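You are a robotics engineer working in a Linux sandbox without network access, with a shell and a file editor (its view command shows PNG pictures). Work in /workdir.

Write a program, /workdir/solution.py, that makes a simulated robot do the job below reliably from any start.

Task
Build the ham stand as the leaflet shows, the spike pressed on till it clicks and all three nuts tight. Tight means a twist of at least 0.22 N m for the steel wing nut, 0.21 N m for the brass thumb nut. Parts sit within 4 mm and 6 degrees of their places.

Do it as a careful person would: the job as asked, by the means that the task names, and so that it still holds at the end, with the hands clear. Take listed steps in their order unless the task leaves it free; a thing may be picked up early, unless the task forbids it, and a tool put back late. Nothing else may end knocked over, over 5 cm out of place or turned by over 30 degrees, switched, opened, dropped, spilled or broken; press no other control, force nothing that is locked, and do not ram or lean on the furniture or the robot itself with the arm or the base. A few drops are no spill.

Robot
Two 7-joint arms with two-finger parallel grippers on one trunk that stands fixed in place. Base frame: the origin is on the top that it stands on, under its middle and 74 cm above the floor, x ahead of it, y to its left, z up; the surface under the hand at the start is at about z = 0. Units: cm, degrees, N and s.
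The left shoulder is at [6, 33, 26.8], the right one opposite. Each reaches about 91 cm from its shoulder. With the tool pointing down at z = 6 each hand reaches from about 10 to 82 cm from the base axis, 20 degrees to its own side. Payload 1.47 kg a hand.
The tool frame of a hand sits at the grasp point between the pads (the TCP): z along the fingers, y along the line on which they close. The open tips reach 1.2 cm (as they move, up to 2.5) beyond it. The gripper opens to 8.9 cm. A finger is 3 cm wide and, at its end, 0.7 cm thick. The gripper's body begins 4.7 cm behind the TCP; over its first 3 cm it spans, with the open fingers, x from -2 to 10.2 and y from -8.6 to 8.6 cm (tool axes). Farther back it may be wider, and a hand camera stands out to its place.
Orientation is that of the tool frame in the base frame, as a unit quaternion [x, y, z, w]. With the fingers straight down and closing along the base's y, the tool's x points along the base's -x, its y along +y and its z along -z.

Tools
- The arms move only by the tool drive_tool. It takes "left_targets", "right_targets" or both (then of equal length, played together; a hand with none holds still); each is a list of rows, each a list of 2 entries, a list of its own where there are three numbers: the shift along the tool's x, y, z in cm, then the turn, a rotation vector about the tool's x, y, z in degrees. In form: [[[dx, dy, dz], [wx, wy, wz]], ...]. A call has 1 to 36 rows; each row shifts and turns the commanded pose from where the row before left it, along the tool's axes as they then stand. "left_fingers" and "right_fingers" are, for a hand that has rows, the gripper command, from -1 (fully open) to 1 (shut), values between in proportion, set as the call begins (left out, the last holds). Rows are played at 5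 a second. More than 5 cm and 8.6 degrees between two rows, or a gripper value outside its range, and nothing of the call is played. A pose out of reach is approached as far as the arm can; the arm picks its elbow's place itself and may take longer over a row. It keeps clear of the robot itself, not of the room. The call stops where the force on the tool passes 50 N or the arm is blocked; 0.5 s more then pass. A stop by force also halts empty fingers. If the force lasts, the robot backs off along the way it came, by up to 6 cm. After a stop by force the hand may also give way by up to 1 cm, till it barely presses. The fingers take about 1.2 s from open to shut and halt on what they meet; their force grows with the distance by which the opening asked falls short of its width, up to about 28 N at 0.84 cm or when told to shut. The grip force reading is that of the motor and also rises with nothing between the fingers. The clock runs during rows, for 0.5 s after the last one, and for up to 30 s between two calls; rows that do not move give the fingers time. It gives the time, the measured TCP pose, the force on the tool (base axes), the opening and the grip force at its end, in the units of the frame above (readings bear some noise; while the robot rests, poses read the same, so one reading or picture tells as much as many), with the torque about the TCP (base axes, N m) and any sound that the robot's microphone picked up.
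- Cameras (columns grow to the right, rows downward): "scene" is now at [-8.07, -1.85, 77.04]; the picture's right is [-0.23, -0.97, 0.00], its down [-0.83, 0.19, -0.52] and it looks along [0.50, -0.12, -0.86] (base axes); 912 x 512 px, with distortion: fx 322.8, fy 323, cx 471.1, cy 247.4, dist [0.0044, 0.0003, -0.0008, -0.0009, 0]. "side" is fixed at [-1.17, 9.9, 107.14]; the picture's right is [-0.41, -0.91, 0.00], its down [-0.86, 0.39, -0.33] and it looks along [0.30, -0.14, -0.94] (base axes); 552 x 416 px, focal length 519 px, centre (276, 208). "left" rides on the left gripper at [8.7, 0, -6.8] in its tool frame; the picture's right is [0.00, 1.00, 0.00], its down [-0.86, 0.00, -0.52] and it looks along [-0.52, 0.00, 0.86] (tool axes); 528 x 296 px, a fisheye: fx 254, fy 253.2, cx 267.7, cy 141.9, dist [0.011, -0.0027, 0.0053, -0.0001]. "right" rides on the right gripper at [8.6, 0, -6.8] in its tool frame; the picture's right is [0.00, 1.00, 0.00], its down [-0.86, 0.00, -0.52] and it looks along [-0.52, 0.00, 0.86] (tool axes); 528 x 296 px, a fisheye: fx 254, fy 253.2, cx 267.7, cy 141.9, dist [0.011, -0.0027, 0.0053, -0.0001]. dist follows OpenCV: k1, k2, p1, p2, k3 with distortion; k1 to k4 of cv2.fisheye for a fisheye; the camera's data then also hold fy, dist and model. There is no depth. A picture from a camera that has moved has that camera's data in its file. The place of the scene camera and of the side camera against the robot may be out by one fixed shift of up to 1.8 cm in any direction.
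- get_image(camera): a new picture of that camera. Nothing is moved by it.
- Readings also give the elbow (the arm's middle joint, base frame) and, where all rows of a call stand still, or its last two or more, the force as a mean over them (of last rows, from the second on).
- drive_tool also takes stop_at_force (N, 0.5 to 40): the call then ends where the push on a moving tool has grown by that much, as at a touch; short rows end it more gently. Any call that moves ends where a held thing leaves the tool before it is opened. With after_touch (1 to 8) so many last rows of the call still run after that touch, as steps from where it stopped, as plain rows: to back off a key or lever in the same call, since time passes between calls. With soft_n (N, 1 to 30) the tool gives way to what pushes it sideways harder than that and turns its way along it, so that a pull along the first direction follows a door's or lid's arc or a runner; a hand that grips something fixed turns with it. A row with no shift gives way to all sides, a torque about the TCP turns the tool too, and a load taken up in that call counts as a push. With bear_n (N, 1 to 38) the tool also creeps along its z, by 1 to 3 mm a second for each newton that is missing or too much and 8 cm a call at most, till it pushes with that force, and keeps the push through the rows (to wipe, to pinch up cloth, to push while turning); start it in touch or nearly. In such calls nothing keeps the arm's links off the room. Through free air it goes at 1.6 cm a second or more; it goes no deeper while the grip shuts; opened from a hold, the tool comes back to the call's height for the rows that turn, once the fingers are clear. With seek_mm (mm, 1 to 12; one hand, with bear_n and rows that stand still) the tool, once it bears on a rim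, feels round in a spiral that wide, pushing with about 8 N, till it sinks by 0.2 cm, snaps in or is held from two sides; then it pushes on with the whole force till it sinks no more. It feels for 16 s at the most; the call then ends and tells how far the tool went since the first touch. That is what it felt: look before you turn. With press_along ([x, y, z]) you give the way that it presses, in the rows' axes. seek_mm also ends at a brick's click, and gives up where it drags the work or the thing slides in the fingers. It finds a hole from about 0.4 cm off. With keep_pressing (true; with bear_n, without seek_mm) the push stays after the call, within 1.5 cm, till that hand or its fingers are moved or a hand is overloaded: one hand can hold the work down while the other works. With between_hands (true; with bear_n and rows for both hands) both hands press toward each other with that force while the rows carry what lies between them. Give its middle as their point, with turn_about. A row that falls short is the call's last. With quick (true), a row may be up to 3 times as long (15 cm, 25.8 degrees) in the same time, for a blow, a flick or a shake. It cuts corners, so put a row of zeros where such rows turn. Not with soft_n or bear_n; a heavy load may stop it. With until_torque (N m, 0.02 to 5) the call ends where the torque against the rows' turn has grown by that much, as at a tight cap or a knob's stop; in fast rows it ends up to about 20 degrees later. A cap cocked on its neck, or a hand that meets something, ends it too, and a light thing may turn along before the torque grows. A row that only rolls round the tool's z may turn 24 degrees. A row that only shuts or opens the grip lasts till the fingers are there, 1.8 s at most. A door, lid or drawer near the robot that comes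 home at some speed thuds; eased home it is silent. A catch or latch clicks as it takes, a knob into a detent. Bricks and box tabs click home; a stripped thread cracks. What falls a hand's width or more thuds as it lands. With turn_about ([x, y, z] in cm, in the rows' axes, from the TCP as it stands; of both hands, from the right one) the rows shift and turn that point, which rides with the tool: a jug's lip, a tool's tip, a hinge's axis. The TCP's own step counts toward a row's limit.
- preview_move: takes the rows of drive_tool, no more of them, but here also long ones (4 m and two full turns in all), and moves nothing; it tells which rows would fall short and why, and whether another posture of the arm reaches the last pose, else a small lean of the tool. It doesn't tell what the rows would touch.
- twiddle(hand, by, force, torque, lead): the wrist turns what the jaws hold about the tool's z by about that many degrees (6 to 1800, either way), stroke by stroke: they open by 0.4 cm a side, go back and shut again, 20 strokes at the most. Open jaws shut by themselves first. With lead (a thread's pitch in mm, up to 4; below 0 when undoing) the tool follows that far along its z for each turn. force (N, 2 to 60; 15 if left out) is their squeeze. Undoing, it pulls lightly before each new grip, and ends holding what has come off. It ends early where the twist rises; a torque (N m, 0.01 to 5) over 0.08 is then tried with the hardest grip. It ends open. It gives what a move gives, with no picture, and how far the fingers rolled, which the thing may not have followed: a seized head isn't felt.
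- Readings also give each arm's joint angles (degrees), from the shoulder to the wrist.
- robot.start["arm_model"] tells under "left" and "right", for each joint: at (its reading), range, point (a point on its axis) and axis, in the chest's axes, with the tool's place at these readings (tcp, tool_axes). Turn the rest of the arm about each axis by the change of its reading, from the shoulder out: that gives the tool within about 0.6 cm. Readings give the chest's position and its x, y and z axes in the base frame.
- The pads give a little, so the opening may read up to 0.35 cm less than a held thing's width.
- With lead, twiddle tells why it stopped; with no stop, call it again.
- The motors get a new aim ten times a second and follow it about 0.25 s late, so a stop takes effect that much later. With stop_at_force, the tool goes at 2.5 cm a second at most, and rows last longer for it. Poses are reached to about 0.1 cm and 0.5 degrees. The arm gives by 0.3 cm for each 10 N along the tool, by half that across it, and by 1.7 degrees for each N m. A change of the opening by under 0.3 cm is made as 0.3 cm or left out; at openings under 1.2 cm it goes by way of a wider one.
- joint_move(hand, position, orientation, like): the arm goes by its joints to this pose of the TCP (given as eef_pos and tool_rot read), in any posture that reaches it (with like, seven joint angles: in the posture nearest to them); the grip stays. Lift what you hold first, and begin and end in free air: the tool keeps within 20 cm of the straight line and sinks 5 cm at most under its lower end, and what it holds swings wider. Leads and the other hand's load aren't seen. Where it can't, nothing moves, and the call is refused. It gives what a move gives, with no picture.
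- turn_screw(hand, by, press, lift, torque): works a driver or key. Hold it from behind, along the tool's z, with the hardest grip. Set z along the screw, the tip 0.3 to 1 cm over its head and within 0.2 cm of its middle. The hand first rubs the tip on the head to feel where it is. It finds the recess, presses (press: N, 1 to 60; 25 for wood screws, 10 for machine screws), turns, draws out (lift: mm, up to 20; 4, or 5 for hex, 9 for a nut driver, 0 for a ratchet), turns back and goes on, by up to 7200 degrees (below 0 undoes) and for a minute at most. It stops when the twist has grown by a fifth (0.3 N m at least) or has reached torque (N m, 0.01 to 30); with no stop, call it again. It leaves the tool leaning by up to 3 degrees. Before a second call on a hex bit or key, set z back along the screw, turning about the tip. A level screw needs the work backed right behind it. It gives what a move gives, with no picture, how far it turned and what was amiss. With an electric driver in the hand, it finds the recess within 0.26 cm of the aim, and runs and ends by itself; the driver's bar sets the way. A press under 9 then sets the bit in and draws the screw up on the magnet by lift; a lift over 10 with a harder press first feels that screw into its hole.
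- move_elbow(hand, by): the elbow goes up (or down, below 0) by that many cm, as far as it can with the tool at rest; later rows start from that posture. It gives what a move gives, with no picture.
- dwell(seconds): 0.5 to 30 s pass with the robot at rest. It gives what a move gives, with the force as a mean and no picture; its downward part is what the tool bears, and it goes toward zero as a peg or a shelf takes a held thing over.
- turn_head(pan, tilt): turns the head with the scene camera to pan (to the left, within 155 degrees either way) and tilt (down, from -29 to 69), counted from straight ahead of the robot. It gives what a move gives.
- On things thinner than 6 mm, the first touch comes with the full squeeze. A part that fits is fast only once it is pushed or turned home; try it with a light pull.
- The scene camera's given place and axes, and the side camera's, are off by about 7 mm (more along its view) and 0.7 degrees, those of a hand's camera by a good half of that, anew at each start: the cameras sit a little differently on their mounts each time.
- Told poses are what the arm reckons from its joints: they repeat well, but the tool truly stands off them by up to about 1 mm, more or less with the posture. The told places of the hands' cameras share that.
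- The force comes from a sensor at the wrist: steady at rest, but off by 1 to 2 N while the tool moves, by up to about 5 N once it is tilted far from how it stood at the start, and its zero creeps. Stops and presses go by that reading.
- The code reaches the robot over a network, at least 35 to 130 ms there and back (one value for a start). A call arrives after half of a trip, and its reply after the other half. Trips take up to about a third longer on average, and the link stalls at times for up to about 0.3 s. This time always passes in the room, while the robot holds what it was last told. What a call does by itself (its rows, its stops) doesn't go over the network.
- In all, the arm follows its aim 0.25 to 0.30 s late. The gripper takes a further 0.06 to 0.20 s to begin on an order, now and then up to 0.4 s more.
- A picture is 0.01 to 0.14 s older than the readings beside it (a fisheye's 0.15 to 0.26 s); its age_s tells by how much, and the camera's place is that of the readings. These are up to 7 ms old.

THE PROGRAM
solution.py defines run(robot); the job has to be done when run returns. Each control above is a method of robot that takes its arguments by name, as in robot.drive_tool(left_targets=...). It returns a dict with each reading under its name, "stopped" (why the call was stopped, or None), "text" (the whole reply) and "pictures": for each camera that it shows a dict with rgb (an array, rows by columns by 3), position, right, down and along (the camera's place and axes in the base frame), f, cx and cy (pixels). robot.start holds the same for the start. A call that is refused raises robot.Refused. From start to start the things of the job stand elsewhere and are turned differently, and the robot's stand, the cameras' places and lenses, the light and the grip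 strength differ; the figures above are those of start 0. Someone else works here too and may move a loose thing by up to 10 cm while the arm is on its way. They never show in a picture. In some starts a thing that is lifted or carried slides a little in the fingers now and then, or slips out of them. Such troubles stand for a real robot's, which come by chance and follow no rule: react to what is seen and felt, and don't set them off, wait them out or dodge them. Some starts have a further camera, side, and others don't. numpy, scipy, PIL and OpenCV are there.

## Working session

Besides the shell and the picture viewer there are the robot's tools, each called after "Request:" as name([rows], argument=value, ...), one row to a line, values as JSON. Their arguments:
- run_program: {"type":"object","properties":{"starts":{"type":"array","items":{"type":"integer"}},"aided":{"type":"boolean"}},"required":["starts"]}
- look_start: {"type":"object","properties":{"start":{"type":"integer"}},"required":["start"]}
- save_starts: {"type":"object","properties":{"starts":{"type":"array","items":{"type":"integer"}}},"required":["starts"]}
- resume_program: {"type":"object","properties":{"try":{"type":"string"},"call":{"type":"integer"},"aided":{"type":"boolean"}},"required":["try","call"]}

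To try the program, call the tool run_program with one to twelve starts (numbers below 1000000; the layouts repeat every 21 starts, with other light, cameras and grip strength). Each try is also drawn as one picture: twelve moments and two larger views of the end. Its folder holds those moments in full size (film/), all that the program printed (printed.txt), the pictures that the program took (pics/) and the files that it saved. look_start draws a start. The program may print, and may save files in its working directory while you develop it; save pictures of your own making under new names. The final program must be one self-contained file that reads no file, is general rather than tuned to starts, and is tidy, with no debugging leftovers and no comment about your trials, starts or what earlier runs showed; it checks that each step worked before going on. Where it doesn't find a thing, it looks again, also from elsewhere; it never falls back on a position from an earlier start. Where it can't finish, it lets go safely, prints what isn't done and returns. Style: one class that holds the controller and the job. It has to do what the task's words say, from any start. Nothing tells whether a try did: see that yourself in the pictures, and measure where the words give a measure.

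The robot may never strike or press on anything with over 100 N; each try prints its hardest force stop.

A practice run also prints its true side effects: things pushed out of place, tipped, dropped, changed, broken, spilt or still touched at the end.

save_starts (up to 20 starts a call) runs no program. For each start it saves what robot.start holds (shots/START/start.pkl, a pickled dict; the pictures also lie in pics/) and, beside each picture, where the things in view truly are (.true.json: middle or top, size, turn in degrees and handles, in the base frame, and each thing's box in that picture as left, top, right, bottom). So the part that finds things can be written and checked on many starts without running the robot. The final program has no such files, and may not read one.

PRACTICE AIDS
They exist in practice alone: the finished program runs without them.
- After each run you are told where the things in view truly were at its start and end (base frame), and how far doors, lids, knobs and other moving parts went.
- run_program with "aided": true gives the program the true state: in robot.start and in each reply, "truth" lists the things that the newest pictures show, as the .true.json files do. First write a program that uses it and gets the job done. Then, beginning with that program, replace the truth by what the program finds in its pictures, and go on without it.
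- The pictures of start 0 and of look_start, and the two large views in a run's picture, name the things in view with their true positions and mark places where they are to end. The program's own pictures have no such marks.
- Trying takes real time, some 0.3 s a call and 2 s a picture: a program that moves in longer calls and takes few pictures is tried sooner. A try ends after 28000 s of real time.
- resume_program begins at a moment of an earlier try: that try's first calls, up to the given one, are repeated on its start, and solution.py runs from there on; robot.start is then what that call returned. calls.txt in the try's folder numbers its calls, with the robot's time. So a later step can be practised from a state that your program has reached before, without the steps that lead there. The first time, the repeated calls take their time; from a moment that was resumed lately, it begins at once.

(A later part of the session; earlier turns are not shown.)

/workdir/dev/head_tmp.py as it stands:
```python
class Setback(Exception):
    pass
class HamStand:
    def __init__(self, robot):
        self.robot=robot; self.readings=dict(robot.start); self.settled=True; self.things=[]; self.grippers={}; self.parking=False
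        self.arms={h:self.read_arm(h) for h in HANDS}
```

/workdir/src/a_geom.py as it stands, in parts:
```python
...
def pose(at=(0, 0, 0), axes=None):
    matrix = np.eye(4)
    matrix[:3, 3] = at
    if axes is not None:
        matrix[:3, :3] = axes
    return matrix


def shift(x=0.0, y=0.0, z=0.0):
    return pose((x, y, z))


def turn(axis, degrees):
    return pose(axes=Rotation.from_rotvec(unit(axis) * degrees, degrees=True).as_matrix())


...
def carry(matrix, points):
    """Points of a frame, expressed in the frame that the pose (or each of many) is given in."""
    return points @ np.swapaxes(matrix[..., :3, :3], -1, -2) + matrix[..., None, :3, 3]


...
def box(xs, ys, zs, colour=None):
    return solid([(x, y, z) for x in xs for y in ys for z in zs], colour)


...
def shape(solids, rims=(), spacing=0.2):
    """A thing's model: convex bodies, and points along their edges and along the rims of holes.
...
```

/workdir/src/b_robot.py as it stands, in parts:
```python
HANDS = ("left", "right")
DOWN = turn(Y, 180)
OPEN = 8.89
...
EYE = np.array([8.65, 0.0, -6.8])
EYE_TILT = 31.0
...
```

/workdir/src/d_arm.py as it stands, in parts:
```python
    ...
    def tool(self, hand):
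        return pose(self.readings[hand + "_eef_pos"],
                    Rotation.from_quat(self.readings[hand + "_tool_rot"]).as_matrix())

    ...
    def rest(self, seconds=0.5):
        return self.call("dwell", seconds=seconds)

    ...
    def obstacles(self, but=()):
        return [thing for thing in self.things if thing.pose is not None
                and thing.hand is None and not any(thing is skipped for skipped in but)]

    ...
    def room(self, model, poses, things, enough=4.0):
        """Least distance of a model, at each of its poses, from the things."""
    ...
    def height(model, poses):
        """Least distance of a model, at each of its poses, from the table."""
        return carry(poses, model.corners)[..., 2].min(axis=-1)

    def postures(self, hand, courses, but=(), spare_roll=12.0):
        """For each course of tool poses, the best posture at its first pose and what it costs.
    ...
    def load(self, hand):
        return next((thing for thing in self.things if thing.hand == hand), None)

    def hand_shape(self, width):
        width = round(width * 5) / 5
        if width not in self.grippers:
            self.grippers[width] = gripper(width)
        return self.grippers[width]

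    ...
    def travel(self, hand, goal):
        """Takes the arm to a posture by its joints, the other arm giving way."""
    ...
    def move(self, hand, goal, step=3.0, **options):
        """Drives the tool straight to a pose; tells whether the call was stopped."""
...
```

Request:
run_program(starts=[12,13,14,15,16,17,18,19,20], aided=true)

```text
start 12: the program ran to its end; ended at 48 s after 42 calls; force stops 0; side effects: none; picture: runs/008_start12/film.png
truly, at the start (base frame, cm): ham stand board middle [22.0, -4.2, 2.2], turned -76.0 degrees; wooden upright middle [38.7, -37.1, 12.2], turned 4.0 degrees; dark brace middle [22.7, -35.6, 4.6], turned -87.0 degrees; steel spacer middle [22.6, -30.3, 2.2], turned -90.0 degrees; dark brace middle [21.6, -46.3, 4.6], turned -72.0 degrees; steel spacer middle [28.7, -45.8, 2.2], turned -35.0 degrees; hoof saddle middle [42.9, 1.5, 1.5], turned -61.0 degrees; clamp bar middle [45.1, 49.2, 0.8], turned 159.0 degrees; red drip cup middle [40.2, 24.7, 1.7], turned 179.0 degrees; black cradle middle [22.2, 28.3, 2.3], turned 105.0 degrees; steel wing nut middle [38.4, -49.6, 0.9], turned -140.0 degrees; steel wing nut middle [42.0, -14.4, 0.9], turned 136.0 degrees; brass thumb nut middle [23.4, 47.4, 0.9], turned -130.0 degrees; blunt spike middle [36.9, 33.7, 0.8], turned 165.0 degrees; leaflet middle [63.5, -12.1, 13.3], turned -84.0 degrees
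truly, at the end (base frame, cm): ham stand board middle [22.0, -4.2, 2.2], turned -76.0 degrees; wooden upright middle [38.7, -37.1, 12.2], turned 4.0 degrees; dark brace middle [22.7, -35.6, 4.6], turned -87.0 degrees; steel spacer middle [22.6, -30.3, 2.2], turned -90.0 degrees; dark brace middle [21.6, -46.3, 4.6], turned -72.0 degrees; steel spacer middle [28.7, -45.8, 2.2], turned -35.0 degrees; hoof saddle middle [42.9, 1.5, 1.5], turned -61.0 degrees; clamp bar middle [45.1, 49.2, 0.8], turned 159.0 degrees; red drip cup middle [40.2, 24.7, 1.7], turned 179.0 degrees; black cradle middle [22.2, 28.3, 2.3], turned 105.0 degrees; steel wing nut middle [38.4, -49.6, 0.9], turned -140.0 degrees; steel wing nut middle [42.0, -14.4, 0.9], turned 136.0 degrees; brass thumb nut middle [23.4, 47.4, 0.9], turned -130.0 degrees; blunt spike middle [36.9, 33.7, 0.8], turned 165.0 degrees

start 13: the program ran to its end; ended at 45 s after 40 calls; force stops 0; side effects: none; picture: runs/008_start13/film.png
truly, at the start (base frame, cm): ham stand board middle [28.2, -26.1, 2.2], turned -91.0 degrees; wooden upright middle [40.1, -54.3, 12.2], turned 10.0 degrees; dark brace middle [23.3, -52.9, 4.6], turned -107.0 degrees; steel spacer middle [29.2, -61.2, 2.2], turned 53.0 degrees; dark brace middle [36.4, -65.7, 4.6], turned -85.0 degrees; steel spacer middle [39.3, -38.2, 2.2], turned -114.0 degrees; hoof saddle middle [44.7, -16.7, 1.5], turned 20.0 degrees; clamp bar middle [63.3, -2.2, 0.8], turned 88.0 degrees; red drip cup middle [36.1, 20.0, 1.7], turned 49.0 degrees; black cradle middle [30.2, 4.0, 2.3], turned 98.0 degrees; steel wing nut middle [12.8, -47.8, 0.9], turned 47.0 degrees; steel wing nut middle [14.0, -66.1, 0.9], turned 11.0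 degrees; brass thumb nut middle [15.7, -10.0, 0.9], turned 20.0 degrees; blunt spike middle [11.3, 6.7, 0.8], turned -119.0 degrees; leaflet middle [64.0, -30.6, 13.3], turned -83.0 degrees
truly, at the end (base frame, cm): ham stand board middle [28.2, -26.1, 2.2], turned -91.0 degrees; wooden upright middle [40.1, -54.3, 12.2], turned 10.0 degrees; dark brace middle [23.3, -52.9, 4.6], turned -107.0 degrees; steel spacer middle [29.2, -61.2, 2.2], turned 53.0 degrees; dark brace middle [36.4, -65.7, 4.6], turned -85.0 degrees; steel spacer middle [39.3, -38.2, 2.2], turned -114.0 degrees; hoof saddle middle [44.7, -16.7, 1.5], turned 20.0 degrees; clamp bar middle [63.3, -2.2, 0.8], turned 88.0 degrees; red drip cup middle [36.1, 20.0, 1.7], turned 49.0 degrees; black cradle middle [30.2, 4.0, 2.3], turned 98.0 degrees; steel wing nut middle [12.8, -47.8, 0.9], turned 47.0 degrees; steel wing nut middle [14.0, -66.1, 0.9], turned 11.0 degrees; brass thumb nut middle [15.7, -10.0, 0.9], turned 20.0 degrees; blunt spike middle [11.3, 6.7, 0.8], turned -119.0 degrees

start 14: the program ran to its end; ended at 47 s after 40 calls; force stops 0; side effects: none; picture: runs/008_start14/film.png
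truly, at the start (base frame, cm): ham stand board middle [29.3, -25.0, 2.2], turned -91.0 degrees; wooden upright middle [45.7, -53.3, 12.2], turned -13.0 degrees; dark brace middle [39.2, -56.6, 4.6], turned -110.0 degrees; steel spacer middle [17.8, -64.9, 2.2], turned 103.0 degrees; dark brace middle [24.9, -65.8, 4.6], turned -109.0 degrees; steel spacer middle [32.5, -73.9, 2.2], turned -65.0 degrees; hoof saddle middle [44.5, -23.8, 1.5], turned 156.0 degrees; clamp bar middle [50.2, 10.2, 0.8], turned 14.0 degrees; red drip cup middle [10.6, 19.6, 1.7], turned -168.0 degrees; black cradle middle [17.2, 5.8, 2.3], turned 19.0 degrees; steel wing nut middle [30.7, -51.4, 0.9], turned -132.0 degrees; steel wing nut middle [30.6, -61.7, 0.9], turned 8.0 degrees; brass thumb nut middle [41.5, -4.5, 0.9], turned 160.0 degrees; blunt spike middle [32.5, 2.1, 0.8], turned 17.0 degrees; leaflet middle [61.6, -18.6, 13.3], turned -90.0 degrees
truly, at the end (base frame, cm): ham stand board middle [29.3, -25.0, 2.2], turned -91.0 degrees; wooden upright middle [45.7, -53.3, 12.2], turned -13.0 degrees; dark brace middle [39.2, -56.6, 4.6], turned -110.0 degrees; steel spacer middle [17.8, -64.9, 2.2], turned 103.0 degrees; dark brace middle [24.9, -65.8, 4.6], turned -109.0 degrees; steel spacer middle [32.5, -73.9, 2.2], turned -65.0 degrees; hoof saddle middle [44.5, -23.8, 1.5], turned 156.0 degrees; clamp bar middle [50.2, 10.2, 0.8], turned 14.0 degrees; red drip cup middle [10.6, 19.6, 1.7], turned -168.0 degrees; black cradle middle [17.2, 5.8, 2.3], turned 19.0 degrees; steel wing nut middle [30.7, -51.4, 0.9], turned -132.0 degrees; steel wing nut middle [30.6, -61.7, 0.9], turned 8.0 degrees; brass thumb nut middle [41.5, -4.5, 0.9], turned 160.0 degrees;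 blunt spike middle [32.5, 2.1, 0.8], turned 17.0 degrees

start 15: the program ran to its end; ended at 51 s after 45 calls; force stops 0; side effects: none; picture: runs/008_start15/film.png
truly, at the start (base frame, cm): ham stand board middle [27.2, -10.0, 2.2], turned -90.0 degrees; wooden upright middle [41.6, -42.5, 12.2], turned 5.0 degrees; dark brace middle [30.2, -42.9, 4.6], turned -95.0 degrees; steel spacer middle [25.5, -39.8, 2.2], turned 88.0 degrees; dark brace middle [36.0, -50.0, 4.6], turned -82.0 degrees; steel spacer middle [42.8, -31.7, 2.2], turned 145.0 degrees; hoof saddle middle [21.3, 32.9, 1.5], turned 143.0 degrees; clamp bar middle [41.7, -9.5, 0.8], turned -134.0 degrees; red drip cup middle [10.0, 9.6, 1.7], turned -40.0 degrees; black cradle middle [37.7, 20.2, 2.3], turned 70.0 degrees; steel wing nut middle [16.1, -15.0, 0.9], turned -93.0 degrees; steel wing nut middle [39.6, -22.6, 0.9], turned 88.0 degrees; brass thumb nut middle [56.9, 20.6, 0.9], turned 42.0 degrees; blunt spike middle [53.2, 33.4, 0.8], turned 113.0 degrees; leaflet middle [59.2, -11.3, 13.3], turned -91.0 degrees
truly, at the end (base frame, cm): ham stand board middle [27.2, -10.0, 2.2], turned -90.0 degrees; wooden upright middle [41.6, -42.5, 12.2], turned 5.0 degrees; dark brace middle [30.2, -42.9, 4.6], turned -95.0 degrees; steel spacer middle [25.5, -39.8, 2.2], turned 88.0 degrees; dark brace middle [36.0, -50.0, 4.6], turned -82.0 degrees; steel spacer middle [42.8, -31.7, 2.2], turned 145.0 degrees; hoof saddle middle [21.3, 32.9, 1.5], turned 143.0 degrees; clamp bar middle [41.7, -9.5, 0.8], turned -134.0 degrees; red drip cup middle [10.0, 9.6, 1.7], turned -40.0 degrees; black cradle middle [37.7, 20.2, 2.3], turned 70.0 degrees; steel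 wing nut middle [16.1, -15.0, 0.9], turned -93.0 degrees; steel wing nut middle [39.6, -22.6, 0.9], turned 88.0 degrees; brass thumb nut middle [56.9, 20.6, 0.9], turned 42.0 degrees; blunt spike middle [53.2, 33.4, 0.8], turned 113.0 degrees

start 16: the program ran to its end; ended at 51 s after 45 calls; force stops 0; side effects: none; picture: runs/008_start16/film.png
truly, at the start (base frame, cm): ham stand board middle [27.7, 25.7, 2.2], turned -90.0 degrees; wooden upright middle [41.5, 6.7, 12.2], turned 19.0 degrees; dark brace middle [31.4, 0.1, 4.6], turned -83.0 degrees; steel spacer middle [5.6, 12.9, 2.2], turned -11.0 degrees; dark brace middle [39.0, -15.9, 4.6], turned -63.0 degrees; steel spacer middle [57.8, -2.6, 2.2], turned -138.0 degrees; hoof saddle middle [14.4, 56.1, 1.5], turned 168.0 degrees; clamp bar middle [63.5, 57.3, 0.8], turned 86.0 degrees; red drip cup middle [37.7, 73.1, 1.7], turned -30.0 degrees; black cradle middle [29.8, 57.7, 2.3], turned 95.0 degrees; steel wing nut middle [14.0, 20.1, 0.9], turned 128.0 degrees; steel wing nut middle [29.5, -23.8, 0.9], turned 32.0 degrees; brass thumb nut middle [58.1, 51.5, 0.9], turned 15.0 degrees; blunt spike middle [11.7, 65.1, 0.8], turned -24.0 degrees; leaflet middle [59.9, 23.9, 13.3], turned -101.0 degrees
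truly, at the end (base frame, cm): ham stand board middle [27.7, 25.7, 2.2], turned -90.0 degrees; wooden upright middle [41.5, 6.7, 12.2], turned 19.0 degrees; dark brace middle [31.4, 0.1, 4.6], turned -83.0 degrees; steel spacer middle [5.6, 12.9, 2.2], turned -11.0 degrees; dark brace middle [39.0, -15.9, 4.6], turned -63.0 degrees; steel spacer middle [57.8, -2.6, 2.2], turned -138.0 degrees; hoof saddle middle [14.4, 56.1, 1.5], turned 168.0 degrees; clamp bar middle [63.5, 57.3, 0.8], turned 86.0 degrees; red drip cup middle [37.7, 73.1, 1.7], turned -30.0 degrees; black cradle middle [29.8, 57.7, 2.3], turned 95.0 degrees; steel wing nut middle [14.0, 20.1, 0.9], turned 128.0 degrees; steel wing nut middle [29.5, -23.8, 0.9], turned 32.0 degrees; brass thumb nut middle [58.1, 51.5, 0.9], turned 15.0 degrees; blunt spike middle [11.7, 65.1, 0.8], turned -24.0 degrees; letter tile middle [26.0, -87.3, 4.2], turned -90.0 degrees

start 17: the program ran to its end; ended at 48 s after 44 calls; force stops 0; side effects: none; picture: runs/008_start17/film.png
truly, at the start (base frame, cm): ham stand board middle [38.2, 36.8, 2.2], turned 125.0 degrees; wooden upright middle [31.7, -0.8, 12.2], turned -30.0 degrees; dark brace middle [16.4, 4.3, 4.6], turned -141.0 degrees; steel spacer middle [9.4, 11.5, 2.2], turned -2.0 degrees; dark brace middle [23.8, 4.5, 4.6], turned -142.0 degrees; steel spacer middle [19.6, 35.0, 2.2], turned -150.0 degrees; hoof saddle middle [60.7, 39.8, 1.5], turned -121.0 degrees; clamp bar middle [79.5, 25.0, 0.8], turned 52.0 degrees; red drip cup middle [73.7, 41.3, 1.7], turned -95.0 degrees; black cradle middle [52.1, 61.4, 2.3], turned 150.0 degrees; steel wing nut middle [23.4, 15.8, 0.9], turned 29.0 degrees; steel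 wing nut middle [25.8, 24.0, 0.9], turned -90.0 degrees; brass thumb nut middle [67.7, 62.2, 0.9], turned -130.0 degrees; blunt spike middle [74.0, 53.6, 0.8], turned -51.0 degrees; leaflet middle [54.0, -5.1, 13.3], turned -142.0 degrees
truly, at the end (base frame, cm): ham stand board middle [38.2, 36.8, 2.2], turned 125.0 degrees; wooden upright middle [31.7, -0.8, 12.2], turned -30.0 degrees; dark brace middle [16.4, 4.3, 4.6], turned -141.0 degrees; steel spacer middle [9.4, 11.5, 2.2], turned -2.0 degrees; dark brace middle [23.8, 4.5, 4.6], turned -142.0 degrees; steel spacer middle [19.6, 35.0, 2.2], turned -150.0 degrees; hoof saddle middle [60.7, 39.8, 1.5], turned -121.0 degrees; clamp bar middle [79.5, 25.0, 0.8], turned 52.0 degrees; red drip cup middle [73.7, 41.3, 1.7], turned -95.0 degrees; black cradle middle [52.1, 61.4, 2.3], turned 150.0 degrees; steel wing nut middle [23.4, 15.8, 0.9], turned 29.0 degrees; steel wing nut middle [25.8, 24.0, 0.9], turned -90.0 degrees; brass thumb nut middle [67.7, 62.2, 0.9], turned -130.0 degrees; blunt spike middle [74.0, 53.6, 0.8], turned -51.0 degrees

start 18: the program ran to its end; ended at 49 s after 42 calls; force stops 0; side effects: none; picture: runs/008_start18/film.png
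truly, at the start (base frame, cm): ham stand board middle [27.2, -25.0, 2.2], turned -90.0 degrees; wooden upright middle [39.6, -58.1, 12.2], turned -19.0 degrees; dark brace middle [29.6, -54.7, 4.6], turned -121.0 degrees; steel spacer middle [39.1, -22.4, 2.2], turned 168.0 degrees; dark brace middle [31.0, -63.3, 4.6], turned -60.0 degrees; steel spacer middle [12.9, -62.6, 2.2], turned -41.0 degrees; hoof saddle middle [42.7, -3.7, 1.5], turned 76.0 degrees; clamp bar middle [37.2, 18.3, 0.8], turned -71.0 degrees; red drip cup middle [14.1, 7.3, 1.7], turned -165.0 degrees; black cradle middle [28.5, 5.1, 2.3], turned 90.0 degrees; steel wing nut middle [42.6, -38.7, 0.9], turned -23.0 degrees; steel wing nut middle [22.5, -52.2, 0.9], turned 54.0 degrees; brass thumb nut middle [6.1, -12.3, 0.9], turned -171.0 degrees; blunt spike middle [27.0, 18.1, 0.8], turned -127.0 degrees; leaflet middle [62.5, -24.7, 13.3], turned -86.0 degrees
truly, at the end (base frame, cm): ham stand board middle [27.2, -25.0, 2.2], turned -90.0 degrees; wooden upright middle [39.6, -58.1, 12.2], turned -19.0 degrees; dark brace middle [29.6, -54.7, 4.6], turned -121.0 degrees; steel spacer middle [39.1, -22.4, 2.2], turned 168.0 degrees; dark brace middle [31.0, -63.3, 4.6], turned -60.0 degrees; steel spacer middle [12.9, -62.6, 2.2], turned -41.0 degrees; hoof saddle middle [42.7, -3.7, 1.5], turned 76.0 degrees; clamp bar middle [37.2, 18.3, 0.8], turned -71.0 degrees; red drip cup middle [14.1, 7.3, 1.7], turned -165.0 degrees; black cradle middle [28.5, 5.1, 2.3], turned 90.0 degrees; steel wing nut middle [42.6, -38.7, 0.9], turned -23.0 degrees; steel wing nut middle [22.5, -52.2, 0.9], turned 54.0 degrees; brass thumb nut middle [6.1, -12.3, 0.9], turned -171.0 degrees; blunt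 spike middle [27.0, 18.1, 0.8], turned -127.0 degrees

start 19: the program ran to its end; ended at 49 s after 44 calls; force stops 0; side effects: none; picture: runs/008_start19/film.png
truly, at the start (base frame, cm): ham stand board middle [23.5, -10.3, 2.2], turned -89.0 degrees; wooden upright middle [42.8, -35.2, 12.2], turned 10.0 degrees; dark brace middle [34.3, -30.8, 4.6], turned -95.0 degrees; steel spacer middle [30.0, -41.6, 2.2], turned 180.0 degrees; dark brace middle [36.9, -45.5, 4.6], turned -90.0 degrees; steel spacer middle [49.6, -39.0, 2.2], turned 64.0 degrees; hoof saddle middle [47.7, 24.0, 1.5], turned -97.0 degrees; clamp bar middle [49.8, 33.8, 0.8], turned -139.0 degrees; red drip cup middle [33.8, 35.4, 1.7], turned 159.0 degrees; black cradle middle [20.5, 25.6, 2.3], turned 94.0 degrees; steel wing nut middle [40.9, -22.1, 0.9], turned -178.0 degrees; steel wing nut middle [11.0, -45.4, 0.9], turned -116.0 degrees; brass thumb nut middle [24.3, 38.7, 0.9], turned -118.0 degrees; blunt spike middle [43.6, 5.8, 0.8], turned 170.0 degrees; leaflet middle [60.6, -6.5, 13.3], turned -97.0 degrees
truly, at the end (base frame, cm): ham stand board middle [23.5, -10.3, 2.2], turned -89.0 degrees; wooden upright middle [42.8, -35.2, 12.2], turned 10.0 degrees; dark brace middle [34.3, -30.8, 4.6], turned -95.0 degrees; steel spacer middle [30.0, -41.6, 2.2], turned 180.0 degrees; dark brace middle [36.9, -45.5, 4.6], turned -90.0 degrees; steel spacer middle [49.6, -39.0, 2.2], turned 64.0 degrees; hoof saddle middle [47.7, 24.0, 1.5], turned -97.0 degrees; clamp bar middle [49.8, 33.8, 0.8], turned -139.0 degrees; red drip cup middle [33.8, 35.4, 1.7], turned 159.0 degrees; black cradle middle [20.5, 25.6, 2.3], turned 94.0 degrees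; steel wing nut middle [40.9, -22.1, 0.9], turned -178.0 degrees; steel wing nut middle [11.0, -45.4, 0.9], turned -116.0 degrees; brass thumb nut middle [24.3, 38.7, 0.9], turned -118.0 degrees; blunt spike middle [43.6, 5.8, 0.8], turned 170.0 degrees

start 20: the program ran to its end; ended at 54 s after 44 calls; force stops 0; side effects: none; picture: runs/008_start20/film.png
truly, at the start (base frame, cm): ham stand board middle [27.8, 24.3, 2.2], turned -90.0 degrees; wooden upright middle [40.0, -8.9, 12.2], turned 11.0 degrees; dark brace middle [29.9, -7.8, 4.6], turned -82.0 degrees; steel spacer middle [41.2, 30.3, 2.2], turned -98.0 degrees; dark brace middle [31.5, -15.3, 4.6], turned -94.0 degrees; steel spacer middle [40.6, 10.2, 2.2], turned 179.0 degrees; hoof saddle middle [42.4, 50.9, 1.5], turned -109.0 degrees; clamp bar middle [45.6, 67.3, 0.8], turned -144.0 degrees; red drip cup middle [23.8, 73.8, 1.7], turned 0.0 degrees; black cradle middle [3.2, 52.8, 2.3], turned -139.0 degrees; steel wing nut middle [9.9, 14.1, 0.9], turned 101.0 degrees; steel wing nut middle [55.9, -3.6, 0.9], turned -67.0 degrees; brass thumb nut middle [31.6, 62.2, 0.9], turned 97.0 degrees; blunt spike middle [45.3, 36.3, 0.8], turned 98.0 degrees; leaflet middle [61.6, 22.2, 13.3], turned -95.0 degrees
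truly, at the end (base frame, cm): ham stand board middle [27.8, 24.3, 2.2], turned -90.0 degrees; wooden upright middle [40.0, -8.9, 12.2], turned 11.0 degrees; dark brace middle [29.9, -7.8, 4.6], turned -82.0 degrees; steel spacer middle [41.2, 30.3, 2.2], turned -98.0 degrees; dark brace middle [31.5, -15.3, 4.6], turned -94.0 degrees; steel spacer middle [40.6, 10.2, 2.2], turned 179.0 degrees; hoof saddle middle [42.4, 50.9, 1.5], turned -109.0 degrees; clamp bar middle [45.6, 67.3, 0.8], turned -144.0 degrees; red drip cup middle [23.8, 73.8, 1.7], turned 0.0 degrees; black cradle middle [3.2, 52.8, 2.3], turned -139.0 degrees; steel wing nut middle [9.9, 14.1, 0.9], turned 101.0 degrees; steel wing nut middle [55.9, -3.6, 0.9], turned -67.0 degrees; brass thumb nut middle [31.6, 62.2, 0.9], turned 97.0 degrees; blunt spike middle [45.3, 36.3, 0.8], turned 98.0 degrees; letter tile middle [26.0, -87.3, 4.2], turned -90.0 degrees
```

```bash
cd /workdir && ls runs && python3 -c "
import json;print(json.load(open('shots/0/pics/000_scene.true.json')))" | head -c 1500; ls shots/0 shots/0/pics
```

```text
003_start0
004_start0
005_start0
006_start0
006_start8
007_start1
007_start10
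007_start11
007_start2
007_start3
007_start4
007_start5
007_start6
007_start7
007_start9
008_start12
008_start13
008_start14
008_start15
008_start16
008_start17
008_start18
008_start19
008_start20
{'time_s': 0.0, 'things': [{'name': 'ham stand board', 'centre': [27.6, -13.5, 2.2], 'size': [42.0, 15.0, 4.4], 'yaw': -93.0, 'tilt': 0, 'foot_top_z': [0.0, 4.4], 'box': [404, 232, 575, 313]}, {'name': 'wooden upright', 'centre': [42.4, -47.9, 12.2], 'size': [2.8, 11.2, 24.3], 'yaw': 22.0, 'tilt': 0, 'foot_top_z': [0.0, 24.3], 'box': [575, 135, 631, 215]}, {'name': 'dark brace', 'centre': [32.4, -40.3, 4.6], 'size': [5.6, 1.6, 9.1], 'yaw': -115.0, 'tilt': 0, 'foot_top_z': [0.0, 9.1], 'box': [566, 217, 589, 243]}, {'name': 'steel spacer', 'centre': [43.2, -10.1, 2.2], 'size': [1.8, 1.8, 4.4], 'yaw': -20.0, 'tilt': 0, 'foot_top_z': [0.0, 4.4], 'box': [459, 217, 466, 231]}, {'name': 'dark brace', 'centre': [26.6, -50.1, 4.6], 'size': [5.6, 1.6, 9.1], 'yaw': -101.0, 'tilt': 0, 'foot_top_z': [0.0, 9.1], 'box': [608, 230, 632, 252]}, {'name': 'steel spacer', 'centre': [46.7, -19.5, 2.2], 'size': [1.8, 1.8, 4.4], 'yaw': -93.0, 'tilt': 0, 'foot_top_z': [0.0, 4.4], 'box': [488, 201, 495, 216]}, {'name': 'hoof saddle', 'centre': [45.3, 12.4, 1.5], 'size': [3.4, 11.6, 3.0], 'yaw': -90.0, 'tilt': 0, 'foot_top_z': [0.0, 3.0], 'box': [374, 217, 391, 255]}, {'name': 'clamp bar', 'centre': [49.0, 20.0, 0.8], 'size': [2.8, 11.6, 1.5], 'yaw': 59.0, 'tilt': 0, 'foot_top_z': [0.0, 1.5], 'box': [339, 212, 369, 247]}, {'name': 'red drip cup', 'centre': [28.4, 39.4, 1.7], 'size': [8.9, 5.5, 3.4], 'yaw': 144.0, 'tilt': 0, 'foot_top_z': [0.0, 3.4], 'box': [252, 289, 297, 331]}, {'name': 'black cradleshots/0:
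pics
start.pkl

shots/0/pics:
000_left.json
000_left.png
000_left.true.json
000_right.json
000_right.png
000_right.true.json
000_scene.json
000_scene.png
000_scene.true.json
000_side.json
000_side.png
000_side.true.json
```

```bash
cd /workdir && cat > dev/e5.py <<'EOF'

    def snap(self,cam,name):
        if not self.settled: self.rest()
        r=self.robot.get_image(camera=cam); p=r['pictures'][cam]
        pickle.dump((p,{k:v for k,v in self.readings.items() if k!='pictures'},r.get('truth')),open(name+'.pkl','wb'))
import pickle
np.set_printoptions(precision=3, suppress=True, linewidth=160)
def eyepose(target,heading,lean,d):
    eye=np.array(target)+d*(np.sin(np.radians(lean))*turn(Z,heading)[:3,0]+np.cos(np.radians(lean))*Z)
    return pose(eye)@turn(Z,heading+180)@turn(Y,EYE_TILT-lean)@DOWN@pose(-EYE)
def run(robot):
    j=HamStand(robot)
    tr=robot.start['truth']
    pickle.dump({k:v for k,v in robot.start.items() if k!='pictures'},open('start.pkl','wb'))
    for t in tr:
        s=np.array(t['size'])/2
        j.things.append(Record(name=t['name'],pose=pose(t['centre'])@turn(Z,t['yaw']),shape=shape([box((-s[0],s[0]),(-s[1],s[1]),(-s[2],s[2]))],spacing=0.6),hand=None,t=t))
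    for h in HANDS:
        T=j.tool(h); j.move(h,shift(z=max(0,36-T[2,3]))@T)
    seen=set()
    def views(h,name,L):
        n=0
        for tg,hd,lean,d in L:
            T=eyepose(tg,hd,lean,d); m=j.hand_shape(OPEN)
            if j.room(m,T[None],j.obstacles())[0]<1.2 or j.height(m,T[None])[0]<1.2: continue
            q,c=j.postures(h,[[T]])
            if not np.isfinite(c[0]): continue
            try: j.travel(h,q[0])
            except Setback as e: print(name,e); continue
            j.rest(0.7); j.snap(h,f'{name}_{h[0]}{n:02d}'); n+=1
        print(name,h,n,'of',len(L),j.readings['time'])
    for th in j.things:
        t=th.t; nm=t['name'].split()[-1]+('w' if 'wing' in t['name'] else ''); c=np.array(t['centre']); y=t['yaw']
        if nm in seen or nm=='tile': continue
        seen.add(nm); h='left' if c[1]>0 else 'right'
        if nm=='board':
            for h in HANDS:
                views(h,nm,[(c*(1,1,0)+(0,0,2.8),a,l,d) for a,l,d in [(0,10,32),(60,31,28),(120,10,26),(180,31,30),(-120,10,32),(-60,31,26),(-90,50,30),(90,50,30)]])
            h='left' if c[1]>0 else 'right'
            for nn,x in (('studs',-12.7),('recess',-1.2),('mortise',12.5)):
                g=carry(th.pose,np.array([[x,0,0.6]]))[0]
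                views(h,nn,[(g,y+a,l,15) for a,l in [(0,31),(90,31),(90,60),(180,31),(-90,31),(-90,60),(-90,5)]])
        elif nm=='upright':
            views(h,nm,[(c+(0,0,dz),y+a,l,d) for a in (0,60,90,180,240,270) for dz,l,d in [(9,60,16),(0,65,26),(-9,65,22)]]+[(c+(0,0,10),y+a,10,16) for a in (0,90,180)])
        elif nm=='leaflet':
            views(h,nm,[(c,y+a,l,48) for a,l in [(-90,45),(-40,45),(-140,45),(0,40),(180,40),(0,5)]])
        else:
            d=17 if nm in('cradle','brace','saddle','bar','cup') else 13
            views(h,nm,[(c,y+a,l,d) for a in (0,90,180,270) for l in (35,68)]+[(c,y+a,3,d+2) for a in (0,90)])
    for h in HANDS:
        s=1 if h=='left' else -1
        views(h,'trunk',[((0,0,z),s*a,l,45) for z,a,l in [(15,20,60),(15,70,60),(35,20,85),(35,60,85),(50,30,100)]])
EOF
cat src/a_geom.py src/b_robot.py dev/head_tmp.py src/d_arm.py dev/e5.py > solution.py
```

```text
(no output)
```

Request:
run_program(starts=[0,4], aided=true)

```text
start 0: the program ran to its end; ended at 597 s after 452 calls; force stops 0; side effects: none; picture: runs/009_start0/film.png
truly, at the start (base frame, cm): ham stand board middle [27.6, -13.5, 2.2], turned -93.0 degrees; wooden upright middle [42.4, -47.9, 12.2], turned 22.0 degrees; dark brace middle [32.4, -40.3, 4.6], turned -115.0 degrees; steel spacer middle [43.2, -10.1, 2.2], turned -20.0 degrees; dark brace middle [26.6, -50.1, 4.6], turned -101.0 degrees; steel spacer middle [46.7, -19.5, 2.2], turned -93.0 degrees; hoof saddle middle [45.3, 12.4, 1.5], turned -90.0 degrees; clamp bar middle [49.0, 20.0, 0.8], turned 59.0 degrees; red drip cup middle [28.4, 39.4, 1.7], turned 144.0 degrees; black cradle middle [28.5, 15.1, 2.3], turned 90.0 degrees; steel wing nut middle [20.8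, -39.6, 0.9], turned -94.0 degrees; steel wing nut middle [11.7, -24.1, 0.9], turned -103.0 degrees; brass thumb nut middle [17.1, 17.1, 0.9], turned -95.0 degrees; blunt spike middle [45.5, -3.5, 0.8], turned 79.0 degrees; leaflet middle [61.8, -14.9, 13.3], turned -98.0 degrees
truly, at the end (base frame, cm): ham stand board middle [27.6, -13.5, 2.2], turned -93.0 degrees; wooden upright middle [42.4, -47.9, 12.2], turned 22.0 degrees; dark brace middle [32.4, -40.3, 4.6], turned -115.0 degrees; steel spacer middle [43.2, -10.1, 2.2], turned -20.0 degrees; dark brace middle [26.6, -50.1, 4.6], turned -101.0 degrees; steel spacer middle [46.7, -19.5, 2.2], turned -93.0 degrees; hoof saddle middle [45.3, 12.4, 1.5], turned -90.0 degrees; clamp bar middle [49.0, 20.0, 0.8], turned 59.0 degrees; red drip cup middle [28.4, 39.4, 1.7], turned 144.0 degrees; black cradle middle [28.5, 15.1, 2.3], turned 90.0 degrees; steel wing nut middle [20.8, -39.6, 0.9], turned -94.0 degrees; steel wing nut middle [11.7, -24.1, 0.9], turned -103.0 degrees; brass thumb nut middle [17.1, 17.1, 0.9], turned -95.0 degrees; blunt spike middle [45.5, -3.5, 0.8], turned 79.0 degrees
board left 7 of 8 62.0
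board right 8 of 8 107.1
studs right 7 of 7 142.3
recess right 7 of 7 181.0
mortise right 6 of 7 217.1
upright no clear way for the right arm
upright right 13 of 21 292.2
brace no clear way for the right arm
brace no clear way for the right arm
brace no clear way for the right arm
brace right 1 of 10 300.4
spacer no clear way for the right arm
spacer no clear way for the right arm
spacer right 3 of 10 325.9
saddle left 8 of 10 387.4
bar no clear way for the left arm
bar left 8 of 10 430.9
cup left 7 of 10 471.6
cradle left 9 of 10 529.8
nutw right 0 of 10 529.8
nut left 0 of 10 529.8
spike right 0 of 10 529.8
leaflet right 3 of 6 550.1
trunk left 5 of 5 575.4
trunk right 5 of 5 596.5

start 4: the program ran to its end; ended at 545 s after 401 calls; force stops 0; side effects: none; picture: runs/009_start4/film.png
truly, at the start (base frame, cm): ham stand board middle [26.0, 1.4, 2.2], turned -90.0 degrees; wooden upright middle [43.5, -28.7, 12.2], turned -5.0 degrees; dark brace middle [28.5, -31.0, 4.6], turned -129.0 degrees; steel spacer middle [48.2, -20.3, 2.2], turned -51.0 degrees; dark brace middle [31.6, -38.6, 4.6], turned -108.0 degrees; steel spacer middle [40.1, 1.1, 2.2], turned -3.0 degrees; hoof saddle middle [44.0, 11.6, 1.5], turned 11.0 degrees; clamp bar middle [44.5, 46.5, 0.8], turned -57.0 degrees; red drip cup middle [49.4, 28.4, 1.7], turned -169.0 degrees; black cradle middle [32.8, 32.0, 2.3], turned 95.0 degrees; steel wing nut middle [40.2, -10.0, 0.9], turned -148.0 degrees; steel wing nut middle [14.4, 1.9, 0.9], turned 59.0 degrees; brass thumb nut middle [16.1, 25.7, 0.9], turned 1.0 degrees; blunt spike middle [28.8, 45.7, 0.8], turned -130.0 degrees; leaflet middle [63.4, -3.1, 13.3], turned -88.0 degrees
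truly, at the end (base frame, cm): ham stand board middle [26.0, 1.4, 2.2], turned -90.0 degrees; wooden upright middle [43.5, -28.7, 12.2], turned -5.0 degrees; dark brace middle [28.5, -31.0, 4.6], turned -129.0 degrees; steel spacer middle [48.2, -20.3, 2.2], turned -51.0 degrees; dark brace middle [31.6, -38.6, 4.6], turned -108.0 degrees; steel spacer middle [40.1, 1.1, 2.2], turned -3.0 degrees; hoof saddle middle [44.0, 11.6, 1.5], turned 11.0 degrees; clamp bar middle [44.5, 46.5, 0.8], turned -57.0 degrees; red drip cup middle [49.4, 28.4, 1.7], turned -169.0 degrees; black cradle middle [32.8, 32.0, 2.3], turned 95.0 degrees; steel wing nut middle [40.2, -10.0, 0.9], turned -148.0 degrees; steel wing nut middle [14.4, 1.9, 0.9], turned 59.0 degrees; brass thumb nut middle [16.1, 25.7, 0.9], turned 1.0 degrees; blunt spike middle [28.8, 45.7, 0.8], turned -130.0 degrees; leaflet middle [63.4, -3.1, 13.3], turned -88.0 degrees
board left 7 of 8 47.5
board right 7 of 8 94.0
studs left 6 of 7 135.4
recess left 7 of 7 175.4
mortise left 7 of 7 217.0
upright no clear way for the right arm
upright no clear way for the right arm
upright no clear way for the right arm
upright right 7 of 21 269.1
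brace no clear way for the right arm
brace no clear way for the right arm
brace no clear way for the right arm
brace no clear way for the right arm
brace right 0 of 10 269.1
spacer right 0 of 10 269.1
saddle left 4 of 10 300.6
bar left 10 of 10 361.7
cup left 8 of 10 417.2
cradle left 8 of 10 461.6
nutw no clear way for the right arm
nutw no clear way for the right arm
nutw right 0 of 10 461.6
nut left 0 of 10 461.6
spike left 8 of 10 516.8
leaflet no clear way for the right arm
leaflet no clear way for the right arm
leaflet right 0 of 6 516.8
trunk left 5 of 5 544.9
trunk no clear way for the right arm
trunk no clear way for the right arm
trunk no clear way for the right arm
trunk no clear way for the right arm
trunk no clear way for the right arm
trunk right 0 of 5 544.9
```

```bash
cd /workdir && cat > dev/pk.py <<'EOF'
import sys,pickle,cv2,numpy as np,os
def show(files,out,cols,sc,crop=None):
    ims=[]
    for f in files:
        im=pickle.load(open(f,'rb'))[0]['rgb'][::-1,::-1,::-1]
        if crop: im=im[crop[0]:crop[1],crop[2]:crop[3]]
        im=cv2.resize(np.ascontiguousarray(im),None,fx=sc,fy=sc,interpolation=cv2.INTER_CUBIC)
        cv2.putText(im,os.path.basename(f)[:-4],(5,20),0,0.6,(0,255,255),2); ims.append(im)
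    while len(ims)%cols: ims.append(np.zeros_like(ims[0]))
    cv2.imwrite(out,np.vstack([np.hstack(ims[i:i+cols]) for i in range(0,len(ims),cols)]))
if __name__=='__main__':
    c=sys.argv[4]; show(sys.argv[5:],sys.argv[1],int(sys.argv[2]),float(sys.argv[3]),None if c=='-' else eval(c))
EOF
python3 dev/pk.py tmp/m.png 5 1.25 "(0,296,114,414)" runs/009_start0/upright_*.pkl runs/009_start4/upright_r0[0-1].pkl;  python3 dev/pk.py tmp/m2.png 4 0.9 - runs/009_start0/trunk_*.pkl runs/009_start0/leaflet*.pkl
```

```text
(no output)
```

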